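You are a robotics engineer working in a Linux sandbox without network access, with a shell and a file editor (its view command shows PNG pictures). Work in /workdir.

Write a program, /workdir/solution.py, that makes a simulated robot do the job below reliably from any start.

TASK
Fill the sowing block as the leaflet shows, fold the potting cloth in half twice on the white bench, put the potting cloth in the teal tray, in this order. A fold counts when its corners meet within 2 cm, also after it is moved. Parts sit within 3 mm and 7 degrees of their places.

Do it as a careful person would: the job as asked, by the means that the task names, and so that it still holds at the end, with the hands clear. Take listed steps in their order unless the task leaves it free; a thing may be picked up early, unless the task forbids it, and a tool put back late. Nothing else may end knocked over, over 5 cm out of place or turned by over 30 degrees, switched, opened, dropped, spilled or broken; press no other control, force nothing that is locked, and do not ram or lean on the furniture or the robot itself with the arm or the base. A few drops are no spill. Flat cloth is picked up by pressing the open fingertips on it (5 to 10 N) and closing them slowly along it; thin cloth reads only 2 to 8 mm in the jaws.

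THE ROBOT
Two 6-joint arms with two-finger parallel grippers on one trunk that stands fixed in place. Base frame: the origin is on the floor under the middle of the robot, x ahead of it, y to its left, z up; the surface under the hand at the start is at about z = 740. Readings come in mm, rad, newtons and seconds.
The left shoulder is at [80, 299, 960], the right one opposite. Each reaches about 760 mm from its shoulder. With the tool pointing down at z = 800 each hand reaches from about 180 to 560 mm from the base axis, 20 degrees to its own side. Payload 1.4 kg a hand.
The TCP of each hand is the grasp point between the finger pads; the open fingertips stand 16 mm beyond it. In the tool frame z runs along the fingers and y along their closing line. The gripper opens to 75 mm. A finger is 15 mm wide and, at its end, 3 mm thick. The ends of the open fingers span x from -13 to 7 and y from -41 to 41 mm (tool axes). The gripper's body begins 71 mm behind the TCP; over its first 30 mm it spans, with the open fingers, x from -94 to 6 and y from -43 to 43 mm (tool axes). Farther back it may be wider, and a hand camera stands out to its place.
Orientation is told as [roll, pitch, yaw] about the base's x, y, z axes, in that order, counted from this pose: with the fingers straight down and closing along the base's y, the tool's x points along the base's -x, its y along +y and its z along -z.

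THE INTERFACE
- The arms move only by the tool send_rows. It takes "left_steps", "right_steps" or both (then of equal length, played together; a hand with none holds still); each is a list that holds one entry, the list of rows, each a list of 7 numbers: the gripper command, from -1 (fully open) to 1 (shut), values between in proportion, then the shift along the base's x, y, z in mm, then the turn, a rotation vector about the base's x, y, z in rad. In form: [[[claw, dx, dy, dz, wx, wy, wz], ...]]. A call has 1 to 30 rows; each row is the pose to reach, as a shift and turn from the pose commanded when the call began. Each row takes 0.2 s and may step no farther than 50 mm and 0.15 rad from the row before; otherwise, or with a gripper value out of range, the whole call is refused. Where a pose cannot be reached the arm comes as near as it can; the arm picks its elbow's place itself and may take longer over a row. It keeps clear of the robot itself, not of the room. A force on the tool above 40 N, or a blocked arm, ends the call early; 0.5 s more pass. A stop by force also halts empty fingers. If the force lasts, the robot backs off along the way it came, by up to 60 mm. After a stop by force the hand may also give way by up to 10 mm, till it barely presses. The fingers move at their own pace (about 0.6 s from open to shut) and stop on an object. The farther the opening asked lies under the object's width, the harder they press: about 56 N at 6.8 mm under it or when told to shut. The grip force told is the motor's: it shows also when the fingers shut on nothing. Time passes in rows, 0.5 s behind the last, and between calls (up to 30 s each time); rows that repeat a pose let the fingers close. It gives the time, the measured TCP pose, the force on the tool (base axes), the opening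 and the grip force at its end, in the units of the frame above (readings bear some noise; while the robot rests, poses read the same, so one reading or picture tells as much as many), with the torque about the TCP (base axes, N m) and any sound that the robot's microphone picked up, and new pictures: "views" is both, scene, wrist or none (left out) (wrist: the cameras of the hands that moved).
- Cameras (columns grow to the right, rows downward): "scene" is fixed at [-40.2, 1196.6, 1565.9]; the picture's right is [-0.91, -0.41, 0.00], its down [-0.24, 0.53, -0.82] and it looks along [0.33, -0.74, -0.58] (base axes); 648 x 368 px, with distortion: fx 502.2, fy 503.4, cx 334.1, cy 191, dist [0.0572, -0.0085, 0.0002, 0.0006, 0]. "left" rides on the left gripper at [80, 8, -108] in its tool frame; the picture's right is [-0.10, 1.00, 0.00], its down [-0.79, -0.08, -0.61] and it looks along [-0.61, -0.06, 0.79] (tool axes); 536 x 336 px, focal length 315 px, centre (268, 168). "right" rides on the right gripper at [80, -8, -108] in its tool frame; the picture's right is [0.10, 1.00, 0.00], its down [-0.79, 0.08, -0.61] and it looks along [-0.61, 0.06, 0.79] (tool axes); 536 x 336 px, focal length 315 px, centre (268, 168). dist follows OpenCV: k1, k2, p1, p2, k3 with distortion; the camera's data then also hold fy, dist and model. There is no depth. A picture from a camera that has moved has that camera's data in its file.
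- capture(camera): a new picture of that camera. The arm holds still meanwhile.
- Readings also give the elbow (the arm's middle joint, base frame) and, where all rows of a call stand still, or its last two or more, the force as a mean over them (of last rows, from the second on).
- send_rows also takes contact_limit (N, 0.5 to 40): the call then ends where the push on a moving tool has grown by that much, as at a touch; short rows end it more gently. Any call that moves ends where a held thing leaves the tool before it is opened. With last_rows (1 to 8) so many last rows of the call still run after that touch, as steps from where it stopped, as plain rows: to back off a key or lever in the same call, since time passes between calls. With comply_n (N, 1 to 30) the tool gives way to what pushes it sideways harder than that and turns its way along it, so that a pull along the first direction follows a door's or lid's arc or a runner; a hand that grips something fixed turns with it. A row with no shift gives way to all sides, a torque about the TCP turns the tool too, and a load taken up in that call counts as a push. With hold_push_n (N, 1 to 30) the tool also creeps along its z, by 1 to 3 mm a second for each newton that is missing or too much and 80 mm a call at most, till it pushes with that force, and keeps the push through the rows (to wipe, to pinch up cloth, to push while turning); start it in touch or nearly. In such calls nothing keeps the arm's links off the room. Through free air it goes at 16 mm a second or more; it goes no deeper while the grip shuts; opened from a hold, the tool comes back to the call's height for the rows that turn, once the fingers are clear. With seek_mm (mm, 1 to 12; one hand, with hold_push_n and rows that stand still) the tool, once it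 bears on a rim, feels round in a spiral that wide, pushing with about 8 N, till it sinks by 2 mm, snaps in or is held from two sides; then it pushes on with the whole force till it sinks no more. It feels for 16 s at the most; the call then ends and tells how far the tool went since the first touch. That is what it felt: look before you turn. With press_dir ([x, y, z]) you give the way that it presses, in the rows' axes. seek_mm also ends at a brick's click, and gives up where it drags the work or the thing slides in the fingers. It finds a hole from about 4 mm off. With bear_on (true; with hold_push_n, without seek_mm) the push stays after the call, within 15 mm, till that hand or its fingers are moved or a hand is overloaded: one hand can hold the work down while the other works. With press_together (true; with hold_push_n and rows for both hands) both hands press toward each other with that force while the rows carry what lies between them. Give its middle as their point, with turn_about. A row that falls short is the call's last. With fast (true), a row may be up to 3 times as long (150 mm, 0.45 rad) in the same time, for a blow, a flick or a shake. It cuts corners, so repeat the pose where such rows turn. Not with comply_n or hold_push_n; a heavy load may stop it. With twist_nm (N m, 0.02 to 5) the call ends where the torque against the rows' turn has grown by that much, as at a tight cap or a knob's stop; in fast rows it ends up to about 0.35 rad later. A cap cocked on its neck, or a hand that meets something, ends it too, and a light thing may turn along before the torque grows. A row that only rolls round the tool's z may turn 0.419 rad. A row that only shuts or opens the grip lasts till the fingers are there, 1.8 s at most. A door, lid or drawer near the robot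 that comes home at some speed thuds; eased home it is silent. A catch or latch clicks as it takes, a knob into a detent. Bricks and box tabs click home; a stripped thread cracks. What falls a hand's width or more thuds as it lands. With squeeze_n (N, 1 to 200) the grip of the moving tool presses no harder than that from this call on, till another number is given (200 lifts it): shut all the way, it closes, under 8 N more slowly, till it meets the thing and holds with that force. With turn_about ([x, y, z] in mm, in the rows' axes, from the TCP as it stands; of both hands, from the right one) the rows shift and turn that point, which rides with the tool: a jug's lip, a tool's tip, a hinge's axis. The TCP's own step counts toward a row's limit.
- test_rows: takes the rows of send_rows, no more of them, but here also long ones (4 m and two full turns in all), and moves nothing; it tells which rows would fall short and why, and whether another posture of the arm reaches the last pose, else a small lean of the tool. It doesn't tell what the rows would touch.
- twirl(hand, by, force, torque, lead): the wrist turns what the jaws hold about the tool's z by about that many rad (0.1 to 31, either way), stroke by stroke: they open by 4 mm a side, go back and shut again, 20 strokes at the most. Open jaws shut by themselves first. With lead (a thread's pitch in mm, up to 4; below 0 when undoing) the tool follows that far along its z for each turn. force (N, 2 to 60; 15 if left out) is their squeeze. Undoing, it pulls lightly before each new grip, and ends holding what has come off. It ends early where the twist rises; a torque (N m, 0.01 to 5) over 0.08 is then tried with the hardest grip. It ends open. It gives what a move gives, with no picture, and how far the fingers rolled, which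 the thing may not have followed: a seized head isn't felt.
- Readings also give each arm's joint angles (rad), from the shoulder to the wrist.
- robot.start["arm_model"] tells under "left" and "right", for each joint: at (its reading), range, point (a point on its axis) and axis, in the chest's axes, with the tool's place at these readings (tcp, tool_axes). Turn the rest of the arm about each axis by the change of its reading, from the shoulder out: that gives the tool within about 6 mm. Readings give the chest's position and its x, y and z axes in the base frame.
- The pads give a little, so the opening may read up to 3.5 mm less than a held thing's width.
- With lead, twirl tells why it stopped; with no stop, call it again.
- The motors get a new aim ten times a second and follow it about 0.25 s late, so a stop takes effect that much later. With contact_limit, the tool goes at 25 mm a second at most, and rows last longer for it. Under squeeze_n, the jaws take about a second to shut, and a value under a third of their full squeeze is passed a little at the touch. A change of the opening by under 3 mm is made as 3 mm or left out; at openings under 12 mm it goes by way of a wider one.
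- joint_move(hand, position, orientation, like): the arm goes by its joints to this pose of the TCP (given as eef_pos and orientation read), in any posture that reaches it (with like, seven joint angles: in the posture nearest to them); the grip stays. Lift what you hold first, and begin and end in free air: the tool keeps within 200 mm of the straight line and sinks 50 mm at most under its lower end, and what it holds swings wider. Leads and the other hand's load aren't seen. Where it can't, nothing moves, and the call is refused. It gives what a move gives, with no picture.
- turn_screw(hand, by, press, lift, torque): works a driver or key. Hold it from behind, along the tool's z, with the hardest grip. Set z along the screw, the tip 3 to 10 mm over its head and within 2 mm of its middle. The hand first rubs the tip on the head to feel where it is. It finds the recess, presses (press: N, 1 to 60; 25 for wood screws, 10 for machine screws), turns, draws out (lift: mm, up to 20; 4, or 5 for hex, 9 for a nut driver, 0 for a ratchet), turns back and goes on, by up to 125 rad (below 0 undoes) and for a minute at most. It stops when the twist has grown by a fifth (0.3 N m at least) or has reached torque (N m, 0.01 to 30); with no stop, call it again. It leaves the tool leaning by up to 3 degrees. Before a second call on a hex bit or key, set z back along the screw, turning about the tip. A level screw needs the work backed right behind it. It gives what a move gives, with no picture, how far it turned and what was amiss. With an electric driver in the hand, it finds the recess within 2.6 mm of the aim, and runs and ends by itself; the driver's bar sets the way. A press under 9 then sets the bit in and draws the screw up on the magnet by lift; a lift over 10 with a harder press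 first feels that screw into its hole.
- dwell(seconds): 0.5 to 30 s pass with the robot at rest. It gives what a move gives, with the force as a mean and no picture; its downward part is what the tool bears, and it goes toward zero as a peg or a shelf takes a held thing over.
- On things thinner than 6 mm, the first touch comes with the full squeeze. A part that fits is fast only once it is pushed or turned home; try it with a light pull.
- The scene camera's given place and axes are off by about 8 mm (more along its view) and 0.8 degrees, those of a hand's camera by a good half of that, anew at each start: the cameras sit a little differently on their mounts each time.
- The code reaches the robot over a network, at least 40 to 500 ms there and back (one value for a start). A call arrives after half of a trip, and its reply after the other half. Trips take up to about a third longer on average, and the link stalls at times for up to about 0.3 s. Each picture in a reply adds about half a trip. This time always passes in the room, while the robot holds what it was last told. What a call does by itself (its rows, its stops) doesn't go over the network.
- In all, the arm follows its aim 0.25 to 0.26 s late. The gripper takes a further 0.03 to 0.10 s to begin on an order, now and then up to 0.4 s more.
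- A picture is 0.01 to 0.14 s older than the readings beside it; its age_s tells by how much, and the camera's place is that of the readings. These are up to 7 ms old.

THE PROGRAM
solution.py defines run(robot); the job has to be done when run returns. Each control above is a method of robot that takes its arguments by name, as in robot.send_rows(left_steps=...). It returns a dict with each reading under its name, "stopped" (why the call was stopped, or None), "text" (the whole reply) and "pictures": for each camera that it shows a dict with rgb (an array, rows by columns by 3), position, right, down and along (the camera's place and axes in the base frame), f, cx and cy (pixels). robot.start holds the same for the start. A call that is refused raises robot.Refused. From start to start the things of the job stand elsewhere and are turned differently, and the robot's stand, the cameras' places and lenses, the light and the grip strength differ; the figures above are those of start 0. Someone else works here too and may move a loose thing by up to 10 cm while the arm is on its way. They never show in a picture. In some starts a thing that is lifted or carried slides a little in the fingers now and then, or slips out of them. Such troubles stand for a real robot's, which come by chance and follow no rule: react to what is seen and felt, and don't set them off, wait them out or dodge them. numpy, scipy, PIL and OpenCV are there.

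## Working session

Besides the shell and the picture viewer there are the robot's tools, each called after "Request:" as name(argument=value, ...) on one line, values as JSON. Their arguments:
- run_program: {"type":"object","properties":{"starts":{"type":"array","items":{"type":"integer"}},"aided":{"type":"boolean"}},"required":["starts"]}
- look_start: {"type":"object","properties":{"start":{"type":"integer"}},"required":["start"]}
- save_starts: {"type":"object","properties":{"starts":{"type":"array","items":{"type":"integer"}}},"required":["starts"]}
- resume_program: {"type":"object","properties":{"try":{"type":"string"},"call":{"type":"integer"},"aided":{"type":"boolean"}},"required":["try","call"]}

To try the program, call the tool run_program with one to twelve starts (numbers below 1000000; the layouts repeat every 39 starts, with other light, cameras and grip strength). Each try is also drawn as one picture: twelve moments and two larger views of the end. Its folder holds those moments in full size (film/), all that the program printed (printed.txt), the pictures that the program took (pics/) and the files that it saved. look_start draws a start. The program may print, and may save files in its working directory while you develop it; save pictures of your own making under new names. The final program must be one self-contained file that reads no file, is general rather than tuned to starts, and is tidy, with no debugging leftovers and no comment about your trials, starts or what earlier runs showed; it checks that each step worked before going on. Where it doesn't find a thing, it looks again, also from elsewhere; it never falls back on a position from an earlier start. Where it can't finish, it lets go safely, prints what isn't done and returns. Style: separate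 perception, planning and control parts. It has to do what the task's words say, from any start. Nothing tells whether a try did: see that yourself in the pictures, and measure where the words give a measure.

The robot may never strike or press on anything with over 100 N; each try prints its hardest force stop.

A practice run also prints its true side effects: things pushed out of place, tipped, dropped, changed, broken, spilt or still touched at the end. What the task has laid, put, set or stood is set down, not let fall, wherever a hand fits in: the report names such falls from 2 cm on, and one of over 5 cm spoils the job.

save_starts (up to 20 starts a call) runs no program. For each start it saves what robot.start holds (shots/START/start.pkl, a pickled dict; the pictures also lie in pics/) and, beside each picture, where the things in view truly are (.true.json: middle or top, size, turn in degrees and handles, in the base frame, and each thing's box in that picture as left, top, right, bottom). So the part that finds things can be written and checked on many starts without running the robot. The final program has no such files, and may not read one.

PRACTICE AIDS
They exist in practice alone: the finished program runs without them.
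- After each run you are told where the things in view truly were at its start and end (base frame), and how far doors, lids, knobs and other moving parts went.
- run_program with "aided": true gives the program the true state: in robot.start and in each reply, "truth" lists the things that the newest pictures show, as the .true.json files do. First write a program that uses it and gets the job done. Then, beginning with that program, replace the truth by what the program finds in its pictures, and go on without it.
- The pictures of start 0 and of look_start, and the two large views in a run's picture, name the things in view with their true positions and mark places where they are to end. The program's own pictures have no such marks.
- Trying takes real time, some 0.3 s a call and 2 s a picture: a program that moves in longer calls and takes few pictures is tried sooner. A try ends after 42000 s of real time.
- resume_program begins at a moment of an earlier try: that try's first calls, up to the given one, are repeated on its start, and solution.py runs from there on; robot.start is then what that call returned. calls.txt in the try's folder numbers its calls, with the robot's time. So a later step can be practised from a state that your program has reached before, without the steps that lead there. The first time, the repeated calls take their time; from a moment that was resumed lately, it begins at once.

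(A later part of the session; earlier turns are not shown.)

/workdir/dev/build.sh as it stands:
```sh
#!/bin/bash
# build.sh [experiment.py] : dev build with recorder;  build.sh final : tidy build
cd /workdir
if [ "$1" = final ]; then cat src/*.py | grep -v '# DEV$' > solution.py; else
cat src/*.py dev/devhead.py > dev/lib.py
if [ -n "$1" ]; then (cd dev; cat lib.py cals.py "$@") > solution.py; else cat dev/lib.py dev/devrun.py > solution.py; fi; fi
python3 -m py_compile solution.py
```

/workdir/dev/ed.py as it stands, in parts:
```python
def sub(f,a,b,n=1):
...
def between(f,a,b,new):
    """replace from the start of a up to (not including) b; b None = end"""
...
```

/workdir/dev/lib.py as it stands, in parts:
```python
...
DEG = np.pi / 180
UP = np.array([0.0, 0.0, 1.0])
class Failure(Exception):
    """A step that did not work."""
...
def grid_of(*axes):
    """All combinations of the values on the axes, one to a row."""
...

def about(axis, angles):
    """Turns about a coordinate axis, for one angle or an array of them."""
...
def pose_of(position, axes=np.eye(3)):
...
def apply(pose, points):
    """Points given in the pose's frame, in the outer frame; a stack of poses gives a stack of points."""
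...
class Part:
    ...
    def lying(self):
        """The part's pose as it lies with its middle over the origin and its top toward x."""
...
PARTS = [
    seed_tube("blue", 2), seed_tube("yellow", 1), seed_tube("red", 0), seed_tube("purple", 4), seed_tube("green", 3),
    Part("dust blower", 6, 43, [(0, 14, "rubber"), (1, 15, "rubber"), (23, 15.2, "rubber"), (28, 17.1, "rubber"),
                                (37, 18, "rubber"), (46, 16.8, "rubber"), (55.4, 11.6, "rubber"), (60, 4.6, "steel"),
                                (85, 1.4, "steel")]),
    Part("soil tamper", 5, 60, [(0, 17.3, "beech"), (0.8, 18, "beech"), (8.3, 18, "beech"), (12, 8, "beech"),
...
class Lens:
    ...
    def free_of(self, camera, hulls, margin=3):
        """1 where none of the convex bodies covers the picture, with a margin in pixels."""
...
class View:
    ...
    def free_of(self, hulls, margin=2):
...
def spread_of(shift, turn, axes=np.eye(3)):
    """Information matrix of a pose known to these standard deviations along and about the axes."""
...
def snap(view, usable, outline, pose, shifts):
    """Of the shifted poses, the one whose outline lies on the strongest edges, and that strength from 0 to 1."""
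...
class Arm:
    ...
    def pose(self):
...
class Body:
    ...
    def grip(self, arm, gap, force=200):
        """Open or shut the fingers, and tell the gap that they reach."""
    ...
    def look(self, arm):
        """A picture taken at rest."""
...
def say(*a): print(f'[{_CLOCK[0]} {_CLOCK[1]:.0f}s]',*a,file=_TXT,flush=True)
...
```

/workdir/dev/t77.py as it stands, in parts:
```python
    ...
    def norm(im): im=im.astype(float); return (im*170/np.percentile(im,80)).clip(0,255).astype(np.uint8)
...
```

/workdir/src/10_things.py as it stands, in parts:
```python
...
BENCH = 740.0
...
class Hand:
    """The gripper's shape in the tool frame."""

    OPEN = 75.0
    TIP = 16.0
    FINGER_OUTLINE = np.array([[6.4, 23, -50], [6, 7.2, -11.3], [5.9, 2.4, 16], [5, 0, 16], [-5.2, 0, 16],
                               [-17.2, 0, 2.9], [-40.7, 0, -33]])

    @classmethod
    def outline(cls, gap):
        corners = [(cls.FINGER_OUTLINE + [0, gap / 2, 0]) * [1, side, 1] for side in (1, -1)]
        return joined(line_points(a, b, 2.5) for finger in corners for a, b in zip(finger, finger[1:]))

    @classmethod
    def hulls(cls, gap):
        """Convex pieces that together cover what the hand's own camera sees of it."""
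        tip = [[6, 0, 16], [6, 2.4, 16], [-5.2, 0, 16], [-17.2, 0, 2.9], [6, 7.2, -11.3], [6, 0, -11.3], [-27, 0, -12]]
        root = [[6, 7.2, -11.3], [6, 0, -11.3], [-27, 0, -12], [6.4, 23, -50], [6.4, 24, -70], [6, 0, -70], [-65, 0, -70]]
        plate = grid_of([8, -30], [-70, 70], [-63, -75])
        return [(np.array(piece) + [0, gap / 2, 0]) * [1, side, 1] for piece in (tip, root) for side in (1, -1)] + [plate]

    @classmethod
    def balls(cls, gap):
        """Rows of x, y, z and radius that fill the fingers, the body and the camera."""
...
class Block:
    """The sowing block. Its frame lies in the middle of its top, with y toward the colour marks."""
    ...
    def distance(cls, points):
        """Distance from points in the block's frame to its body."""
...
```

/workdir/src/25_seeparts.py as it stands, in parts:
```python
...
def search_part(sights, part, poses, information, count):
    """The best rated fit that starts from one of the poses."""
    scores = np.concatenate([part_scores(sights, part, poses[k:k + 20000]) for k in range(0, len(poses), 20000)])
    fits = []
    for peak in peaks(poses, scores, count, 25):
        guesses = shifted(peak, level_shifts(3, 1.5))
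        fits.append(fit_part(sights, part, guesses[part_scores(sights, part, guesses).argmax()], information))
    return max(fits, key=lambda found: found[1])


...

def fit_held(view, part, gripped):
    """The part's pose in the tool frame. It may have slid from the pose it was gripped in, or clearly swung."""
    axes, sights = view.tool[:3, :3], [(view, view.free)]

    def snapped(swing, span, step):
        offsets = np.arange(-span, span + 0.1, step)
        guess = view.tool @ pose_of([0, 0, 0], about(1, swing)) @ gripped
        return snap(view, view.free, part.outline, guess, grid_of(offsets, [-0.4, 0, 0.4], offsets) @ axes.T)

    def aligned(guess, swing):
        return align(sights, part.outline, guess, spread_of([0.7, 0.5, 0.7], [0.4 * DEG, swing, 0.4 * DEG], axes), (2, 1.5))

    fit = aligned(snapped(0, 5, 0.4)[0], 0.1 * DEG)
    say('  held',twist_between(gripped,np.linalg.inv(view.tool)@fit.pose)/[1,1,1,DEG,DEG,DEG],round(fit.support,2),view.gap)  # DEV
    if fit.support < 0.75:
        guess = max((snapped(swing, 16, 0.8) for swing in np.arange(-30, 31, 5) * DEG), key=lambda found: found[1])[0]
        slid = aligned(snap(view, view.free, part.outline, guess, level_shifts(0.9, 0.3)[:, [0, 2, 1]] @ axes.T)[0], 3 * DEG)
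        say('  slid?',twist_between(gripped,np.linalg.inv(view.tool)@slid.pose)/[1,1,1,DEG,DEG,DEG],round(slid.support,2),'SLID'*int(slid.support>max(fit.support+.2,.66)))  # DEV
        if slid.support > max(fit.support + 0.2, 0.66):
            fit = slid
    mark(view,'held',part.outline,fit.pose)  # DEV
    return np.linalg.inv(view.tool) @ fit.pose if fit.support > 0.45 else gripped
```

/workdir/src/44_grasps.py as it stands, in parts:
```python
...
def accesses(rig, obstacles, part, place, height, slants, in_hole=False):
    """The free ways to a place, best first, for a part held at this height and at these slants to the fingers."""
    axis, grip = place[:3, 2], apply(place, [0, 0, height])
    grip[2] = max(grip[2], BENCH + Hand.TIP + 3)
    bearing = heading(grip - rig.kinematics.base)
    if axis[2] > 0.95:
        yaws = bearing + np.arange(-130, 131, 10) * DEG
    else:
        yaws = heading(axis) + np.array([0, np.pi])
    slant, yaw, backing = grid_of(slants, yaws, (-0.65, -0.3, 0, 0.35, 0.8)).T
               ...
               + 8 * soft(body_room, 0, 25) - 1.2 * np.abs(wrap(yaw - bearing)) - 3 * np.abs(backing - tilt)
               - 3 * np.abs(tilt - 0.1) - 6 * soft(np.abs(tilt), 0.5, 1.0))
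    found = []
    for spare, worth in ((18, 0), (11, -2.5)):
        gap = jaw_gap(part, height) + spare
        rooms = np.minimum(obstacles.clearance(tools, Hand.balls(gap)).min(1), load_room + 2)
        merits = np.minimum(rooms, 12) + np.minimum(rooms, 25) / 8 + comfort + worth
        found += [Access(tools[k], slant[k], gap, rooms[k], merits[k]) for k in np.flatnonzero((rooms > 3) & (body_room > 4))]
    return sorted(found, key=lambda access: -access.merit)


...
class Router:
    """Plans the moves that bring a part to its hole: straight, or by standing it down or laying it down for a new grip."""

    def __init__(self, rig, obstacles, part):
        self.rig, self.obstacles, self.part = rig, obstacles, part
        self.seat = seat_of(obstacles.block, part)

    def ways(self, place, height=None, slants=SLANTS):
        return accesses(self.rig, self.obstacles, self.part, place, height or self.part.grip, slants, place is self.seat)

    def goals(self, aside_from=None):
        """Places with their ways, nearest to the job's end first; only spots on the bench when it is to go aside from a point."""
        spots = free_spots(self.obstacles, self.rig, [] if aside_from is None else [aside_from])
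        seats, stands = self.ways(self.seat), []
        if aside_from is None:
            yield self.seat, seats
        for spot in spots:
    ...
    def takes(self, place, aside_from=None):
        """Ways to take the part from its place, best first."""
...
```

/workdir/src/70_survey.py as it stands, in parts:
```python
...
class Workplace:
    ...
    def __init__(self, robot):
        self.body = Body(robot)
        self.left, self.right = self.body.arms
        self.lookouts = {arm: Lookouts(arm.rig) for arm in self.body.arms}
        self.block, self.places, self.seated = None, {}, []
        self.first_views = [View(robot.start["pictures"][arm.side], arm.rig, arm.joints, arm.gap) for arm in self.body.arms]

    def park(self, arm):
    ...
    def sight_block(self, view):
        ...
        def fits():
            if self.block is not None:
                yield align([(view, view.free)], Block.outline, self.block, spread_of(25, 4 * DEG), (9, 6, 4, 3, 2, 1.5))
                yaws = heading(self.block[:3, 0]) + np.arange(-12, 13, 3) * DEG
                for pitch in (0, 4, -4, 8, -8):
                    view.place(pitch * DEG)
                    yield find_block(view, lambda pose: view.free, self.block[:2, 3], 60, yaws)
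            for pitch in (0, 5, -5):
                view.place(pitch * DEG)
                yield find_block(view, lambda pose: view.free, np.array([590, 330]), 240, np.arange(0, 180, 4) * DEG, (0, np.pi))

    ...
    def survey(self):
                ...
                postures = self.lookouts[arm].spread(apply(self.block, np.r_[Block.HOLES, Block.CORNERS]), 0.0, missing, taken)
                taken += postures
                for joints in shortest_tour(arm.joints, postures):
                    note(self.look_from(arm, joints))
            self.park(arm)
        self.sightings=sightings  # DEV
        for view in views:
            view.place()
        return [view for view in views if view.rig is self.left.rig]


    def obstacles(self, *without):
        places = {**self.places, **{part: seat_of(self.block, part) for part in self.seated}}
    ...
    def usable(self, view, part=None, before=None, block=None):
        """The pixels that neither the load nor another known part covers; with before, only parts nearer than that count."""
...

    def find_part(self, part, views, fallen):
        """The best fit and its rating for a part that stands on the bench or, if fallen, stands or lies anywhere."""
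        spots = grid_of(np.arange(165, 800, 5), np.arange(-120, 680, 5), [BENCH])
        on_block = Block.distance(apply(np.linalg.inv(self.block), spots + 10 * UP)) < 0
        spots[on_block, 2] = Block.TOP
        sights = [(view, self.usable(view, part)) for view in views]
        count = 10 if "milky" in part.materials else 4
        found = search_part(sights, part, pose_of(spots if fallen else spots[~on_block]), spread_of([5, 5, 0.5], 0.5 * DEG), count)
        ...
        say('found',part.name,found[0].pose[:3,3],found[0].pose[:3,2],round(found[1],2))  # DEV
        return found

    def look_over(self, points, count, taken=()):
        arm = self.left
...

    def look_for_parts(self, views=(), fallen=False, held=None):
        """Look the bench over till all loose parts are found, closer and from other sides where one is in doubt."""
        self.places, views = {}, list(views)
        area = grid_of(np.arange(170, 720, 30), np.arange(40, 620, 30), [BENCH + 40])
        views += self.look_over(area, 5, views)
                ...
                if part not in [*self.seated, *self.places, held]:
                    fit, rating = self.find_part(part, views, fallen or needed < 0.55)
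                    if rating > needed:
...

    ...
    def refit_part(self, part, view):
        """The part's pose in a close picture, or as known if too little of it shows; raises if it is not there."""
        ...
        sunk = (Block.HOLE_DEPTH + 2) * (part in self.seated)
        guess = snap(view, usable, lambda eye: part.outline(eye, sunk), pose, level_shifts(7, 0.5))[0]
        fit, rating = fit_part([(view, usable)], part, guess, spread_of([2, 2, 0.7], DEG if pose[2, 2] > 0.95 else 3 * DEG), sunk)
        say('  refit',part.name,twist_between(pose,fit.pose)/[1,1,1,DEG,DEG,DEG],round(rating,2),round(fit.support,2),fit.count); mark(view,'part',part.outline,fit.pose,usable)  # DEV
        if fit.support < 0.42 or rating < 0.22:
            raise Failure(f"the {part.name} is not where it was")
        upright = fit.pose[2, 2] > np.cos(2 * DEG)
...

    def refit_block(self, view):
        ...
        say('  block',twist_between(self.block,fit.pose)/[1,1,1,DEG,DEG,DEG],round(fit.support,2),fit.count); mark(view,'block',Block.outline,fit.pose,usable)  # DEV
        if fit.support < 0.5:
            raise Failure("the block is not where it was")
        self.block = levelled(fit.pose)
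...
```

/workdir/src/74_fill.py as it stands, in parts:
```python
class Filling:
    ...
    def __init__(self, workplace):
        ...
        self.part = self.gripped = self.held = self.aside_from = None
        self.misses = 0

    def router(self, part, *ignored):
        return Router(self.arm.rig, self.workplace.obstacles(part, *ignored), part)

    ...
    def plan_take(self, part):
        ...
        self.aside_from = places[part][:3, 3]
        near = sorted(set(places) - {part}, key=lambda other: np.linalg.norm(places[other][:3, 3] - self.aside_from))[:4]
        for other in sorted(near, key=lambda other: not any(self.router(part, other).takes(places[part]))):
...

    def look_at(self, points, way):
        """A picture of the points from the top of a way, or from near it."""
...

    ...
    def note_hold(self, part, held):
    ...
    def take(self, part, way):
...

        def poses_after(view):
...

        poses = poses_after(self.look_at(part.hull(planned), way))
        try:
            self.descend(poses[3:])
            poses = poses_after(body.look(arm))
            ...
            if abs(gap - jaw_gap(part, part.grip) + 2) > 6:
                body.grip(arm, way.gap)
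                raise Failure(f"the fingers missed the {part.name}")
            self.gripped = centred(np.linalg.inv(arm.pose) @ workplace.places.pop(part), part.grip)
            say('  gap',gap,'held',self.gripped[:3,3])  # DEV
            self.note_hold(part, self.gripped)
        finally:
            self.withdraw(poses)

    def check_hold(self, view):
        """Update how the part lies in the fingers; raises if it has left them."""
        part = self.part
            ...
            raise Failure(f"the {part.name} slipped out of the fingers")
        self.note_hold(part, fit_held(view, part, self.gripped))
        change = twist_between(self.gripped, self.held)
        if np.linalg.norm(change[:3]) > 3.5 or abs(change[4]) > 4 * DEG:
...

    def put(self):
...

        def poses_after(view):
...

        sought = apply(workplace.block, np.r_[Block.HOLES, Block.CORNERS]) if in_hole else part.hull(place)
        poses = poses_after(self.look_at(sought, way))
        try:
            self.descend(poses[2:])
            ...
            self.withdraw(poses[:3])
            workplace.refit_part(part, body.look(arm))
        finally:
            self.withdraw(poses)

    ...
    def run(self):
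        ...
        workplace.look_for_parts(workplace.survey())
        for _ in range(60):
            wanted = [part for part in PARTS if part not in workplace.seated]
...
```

```bash
cd /workdir; grep -E "(found|refit|seated) red|TROUBLE" runs/068_start0/log.txt | cut -c1-110; grep -E "(found|refit|seated) yellow|TROUBLE" runs/068_start8/log.txt | cut -c1-110; grep -l "not where it was" runs/*/log.txt | tr '\n' ' '; for f in $(grep -l "not where it was" runs/0[0-3]*/log.txt); do grep -B1 "not where it was" $f | head -2 | cut -c1-110; done; grep -h "seated" runs/084_start*/log.txt runs/068_start*/log.txt | awk '{print $NF,$4}' | sort -n | head -12 | tr '\n' ';'
```

```text
[62 104s] found red seed tube [188.64 461.61 740.81] [0. 0. 1.] 0.55
[77 143s] found red seed tube [188.44 462.12 742.24] [ 0.   -0.01  1.  ] 0.63
[140 230s]   refit red seed tube [-0.69 -1.49  0.12  0.11  0.05 -0.  ] 0.32 0.38 76
[140 230s] TROUBLE the red seed tube is not where it was
[167 273s] found red seed tube [188.88 461.99 741.32] [-0. -0.  1.] 0.65
[171 285s]   refit red seed tube [-0.89 -1.53  0.16  0.12 -0.    0.  ] 0.33 0.47 60
[174 289s]   refit red seed tube [0.32 1.29 0.24 0.53 0.36 0.  ] 0.4 0.57 97
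[195 322s]   refit red seed tube [ 0.95  0.78 -0.03 -0.08  0.1   0.  ] 0.35 0.59 76
[410 638s] seated red seed tube [ 1.54  1.24 -0.49 -0.42  0.22  0.  ] 0.58 0.54
[60 101s] found yellow seed tube [424.92 530.78 739.43] [ 0. -0.  1.] 0.56
[108 203s]   refit yellow seed tube [-0.22  1.64  0.05  0.44 -0.15 -0.  ] 0.49 0.41 116
[108 203s] TROUBLE the yellow seed tube is not where it was
[135 247s] found yellow seed tube [424.95 529.77 739.78] [0.   0.01 1.  ] 0.5
[150 284s] found yellow seed tube [425.27 530.51 739.57] [-0. -0.  1.] 0.5
[166 318s] found yellow seed tube [425.28 529.69 739.77] [-0.  0.  1.] 0.53
[170 331s]   refit yellow seed tube [-0.1   0.64  0.02  0.53 -0.13  0.  ] 0.6 0.61 116
[174 336s]   refit yellow seed tube [-0.07  1.71 -0.11  0.2  -0.06  0.  ] 0.58 0.55 119
[197 370s]   refit yellow seed tube [ 0.69  2.    0.2   0.91  0.03 -0.  ] 0.43 0.5 82
[442 729s] TROUBLE the leaf brush does not go into its hole
[472 775s] seated yellow seed tube [-0.15  1.53  0.36 -0.32 -0.14  0.  ] 0.48 0.5
runs/019_start12/log.txt runs/019_start16/log.txt runs/019_start7/log.txt runs/020_start16/log.txt runs/020_start23/log.txt runs/020_start30/log.txt runs/020_start36/log.txt runs/020_start7/log.txt runs/021_start4/log.txt runs/022_start13/log.txt runs/022_start4/log.txt runs/068_start0/log.txt runs/068_start8/log.txt runs/084_start41/log.txt [92 143s]   refit blue seed tube [ 3.56 -1.3   0.13] 0.0 0.98 49
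[92 143s] TROUBLE the blue seed tube is not where it was
[164 274s]   refit yellow seed tube [ 5.51  5.35 -0.12] 0.44 0.43 122
[164 274s] TROUBLE the yellow seed tube is not where it was
[136 245s]   refit red seed tube [-8.04 -8.91  0.01] 0.0 0.38 21
[136 245s] TROUBLE the red seed tube is not where it was
[129 212s]   refit red seed tube [-1.57 -1.02  0.03] 0.28 0.58 99
[129 212s] TROUBLE the red seed tube is not where it was
[145 232s]   block [-0.67  0.43 -0.82 -0.08  0.06  0.15] 0.54 41
[146 235s] TROUBLE the block is not where it was
[152 253s]   refit red seed tube [ 0.02 -1.61 -0.3 ] 0.47 0.47 115
[153 256s] TROUBLE the red seed tube is not where it was
[197 369s]   refit green seed tube [ 2.81 -0.48 -0.04] 0.03 0.12 121
[198 372s] TROUBLE the green seed tube is not where it was
[345 586s]   refit leaf brush [ 0.62  3.18 -0.2 ] 0.5 0.44 145
[345 586s] TROUBLE the leaf brush is not where it was
[211 499s]   refit green seed tube [ 2.48 -1.66  0.01  0.03  0.26  0.12] 0.21 0.2 89
[211 499s] TROUBLE the green seed tube is not where it was
[248 445s]   refit soil tamper [ 6.6  -0.18 -0.09 -0.08 -0.1   0.  ] 0.1 0.12 122
[249 448s] TROUBLE the soil tamper is not where it was
[256 372s]   refit soil tamper [ 5.23  3.38  0.06  0.01  0.05 -0.  ] 0.09 0.09 100
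[257 374s] TROUBLE the soil tamper is not where it was
0.44 red;0.45 red;0.45 yellow;0.47 green;0.47 red;0.48 leaf;0.48 red;0.48 yellow;0.49 green;0.49 yellow;0.49 yellow;0.5 green;
```

```bash
cd /workdir/dev; rm -rf src_084; cp -r ../src src_084; cat > /tmp/e.py <<'EOF'
from ed import *
sub('10_things.py','''    @classmethod
    def hull(cls):
        return np.r_[cls.CORNERS''','''    @classmethod
    def mouths(cls):
        """A ring of points around each hole."""
        return cls.HOLES[:, None] + (cls.BORES + 2 * cls.CHAMFER)[:, None, None] * about(2, np.arange(12) * np.pi / 6)[..., 0]

    @classmethod
    def hull(cls):
        return np.r_[cls.CORNERS''')
sub('25_seeparts.py','"""The best rated fit that starts from one of the poses."""','"""So many fits, with their ratings, that start from the likeliest of the poses."""')
sub('25_seeparts.py','    return max(fits, key=lambda found: found[1])\n','    return fits\n')
sub('25_seeparts.py','def fit_held(view, part, gripped):','def fit_held(view, usable, part, gripped):')
sub('25_seeparts.py','[(view, view.free)]','[(view, usable)]')
sub('25_seeparts.py','snap(view, view.free,','snap(view, usable,',0)
sub('70_survey.py','''        self.block, self.places, self.seated = None, {}, []
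''','''        self.block, self.places, self.seated = None, {}, []
        self.refuted = {part: [] for part in PARTS}
''')
sub('70_survey.py','''view.rig is self.left.rig]


''','''view.rig is self.left.rig]

''')
between('70_survey.py','    def find_part(','    def look_over(','''    def find_part(self, part, views, fallen, known):
        """The likeliest fit and its rating for a part that stands on the bench or, if fallen, stands or lies anywhere.

        It is likelier where it was last known, and less likely lying or where a close look has not borne it out.
        """
        def credit(found):
            fit, rating = found
            last, refuted = ([np.linalg.norm(apply(pose, 40 * UP) - apply(fit.pose, 40 * UP)) < 12 for pose in poses]
                             for poses in ([known[part]] if part in known else [], self.refuted[part]))
            return rating + 0.1 * (sum(last) - 1.5 * sum(refuted) - (fit.pose[2, 2] < 0.7))

        spots = grid_of(np.arange(165, 800, 5), np.arange(-120, 680, 5), [BENCH])
        on_block = Block.distance(apply(np.linalg.inv(self.block), spots + 10 * UP)) < 0
        spots[on_block, 2] = Block.TOP
        sights = [(view, self.usable(view, part)) for view in views]
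        count = 10 if "milky" in part.materials else 4
        fits = search_part(sights, part, pose_of(spots if fallen else spots[~on_block]), spread_of([5, 5, 0.5], 0.5 * DEG), count)
        if fallen and max(fits, key=credit)[1] < 0.6:
            poses = np.concatenate([pose_of(spots[k % 2::2], about(2, k * np.pi / 12)) @ part.lying() for k in range(24)])
            fits += search_part(sights[-6:], part, poses, spread_of([5, 5, 2], 5 * DEG), count)
        found = max(fits, key=credit)
        say('found',part.name,found[0].pose[:3,3],found[0].pose[:3,2],[(round(r,2),*f.pose[:2,3].round().tolist(),round(f.pose[2,2])) for f,r in sorted(fits,key=credit)[-2:-4:-1]],round(found[1],2))  # DEV
        return found

''')
sub('70_survey.py','        self.places, views = {}, list(views)\n','        known, self.places, views = self.places, {}, list(views)\n')
sub('70_survey.py','fallen or needed < 0.55)','fallen or needed < 0.5, known)')
sub('70_survey.py','''        if fit.support < 0.42 or rating < 0.22:
''','''        if fit.support < 0.3 or rating < 0.25:
            self.refuted[part].append(pose)
''')
sub('70_survey.py','''        if fit.support < 0.5:
            raise Failure("the block is not''','''        if fit.support < (0.5 if fit.count > 150 else 0.33):
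            raise Failure("the block is not''')
sub('44_grasps.py','''or laying it down for a new grip."""

    def __init__(self, rig, obstacles, part):
        self.rig, self.obstacles, self.part = rig, obstacles, part
''','''or laying it down for a new grip.

    Ways that end near one of the shunned tool poses count less.
    """

    def __init__(self, rig, obstacles, part, shunned):
        self.rig, self.obstacles, self.part, self.shunned = rig, obstacles, part, shunned
''')
sub('44_grasps.py','''        return accesses(self.rig, self.obstacles, self.part, place, height or self.part.grip, slants, place is self.seat)
''','''        ways = accesses(self.rig, self.obstacles, self.part, place, height or self.part.grip, slants, place is self.seat)
        for way, tool in itertools.product(ways, self.shunned):
            way.merit -= 2 * (np.abs(way.poses[0] - tool) < [0.4, 0.4, 0.4, 15]).all()
        return sorted(ways, key=lambda way: -way.merit)
''')
sub('44_grasps.py','"""The free ways to a place, best first, for','"""The free ways to a place, for')
sub('44_grasps.py','    return sorted(found, key=lambda access: -access.merit)\n','    return found\n')
sub('74_fill.py','        self.misses = 0\n\n    def router','        self.misses, self.shunned = 0, []\n\n    def router')
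sub('74_fill.py','obstacles(part, *ignored), part)','obstacles(part, *ignored), part, self.shunned)')
between('74_fill.py','        near = sorted(set(places)','    def look_at(','''        near = sorted(set(places) - {part}, key=lambda other: np.linalg.norm(places[other][:3, 3] - self.aside_from))[:3]
        for others in (*itertools.combinations(near, 1), *itertools.combinations(near, 2), near):
            if any(filter(self.allows, self.router(part, *others).takes(places[part]))):
                for other in others:
                    for way in filter(self.allows, self.router(other).takes(places[other], self.aside_from)):
                        return other, way
        self.workplace.refuted[part].append(places[part])
        raise Failure(f"the hand cannot get at the {part.name}")

''')
sub('74_fill.py','''        poses = poses_after(self.look_at(part.hull(planned), way))
        try:
''','''        self.shunned.append(way.poses[0])
        poses = poses_after(self.look_at(part.hull(planned), way))
        try:
''')
sub('74_fill.py','''                body.grip(arm, way.gap)
                raise Failure(f"the fingers missed''','''                body.grip(arm, way.gap)
                workplace.refuted[part].append(planned)
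                raise Failure(f"the fingers missed''')
sub('74_fill.py','''            self.note_hold(part, self.gripped)
''','''            self.note_hold(part, self.gripped)
            self.shunned.pop()
''')
sub('74_fill.py','''        self.note_hold(part, fit_held(view, part, self.gripped))
''','''        holes = [apply(self.workplace.block, mouth) for mouth in Block.mouths()]
        self.note_hold(part, fit_held(view, view.free_of(holes if "black" in part.materials else []), part, self.gripped))
''')
sub('74_fill.py','"""Update how the part lies in the fingers; raises if it has left them."""','"""Update how the part lies in the fingers; raises if it has left them. A black foot cannot be told from a hole behind it."""')
sub('74_fill.py','''        poses = poses_after(self.look_at(sought, way))
''','''        self.shunned.append(way.poses[0])
        poses = poses_after(self.look_at(sought, way))
''')
sub('74_fill.py','''            workplace.refit_part(part, body.look(arm))
''','''            workplace.refit_part(part, body.look(arm))
            self.shunned.pop()
''')
sub('74_fill.py','for _ in range(60):','for _ in range(40):')
EOF
PYTHONPATH=. python3 /tmp/e.py; ./build.sh y1.py; grep -h "found seedling" ../runs/084_start65/log.txt ../runs/068_start9/log.txt
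```

```text
[61 101s] found seedling dibber [472.68 295.71 739.39] [ 0.   -0.01  1.  ] 0.68
[324 486s] found seedling dibber [523.21 356.46 750.1 ] [-0.84 -0.54  0.05] 0.55
[341 528s] found seedling dibber [522.85 357.   751.32] [-0.84 -0.54  0.03] 0.61
[60 102s] found seedling dibber [224.48 280.73 740.06] [ 0.01 -0.    1.  ] 0.68
[308 476s] found seedling dibber [236.05 282.45 740.21] [-0.01 -0.    1.  ] 0.63
```

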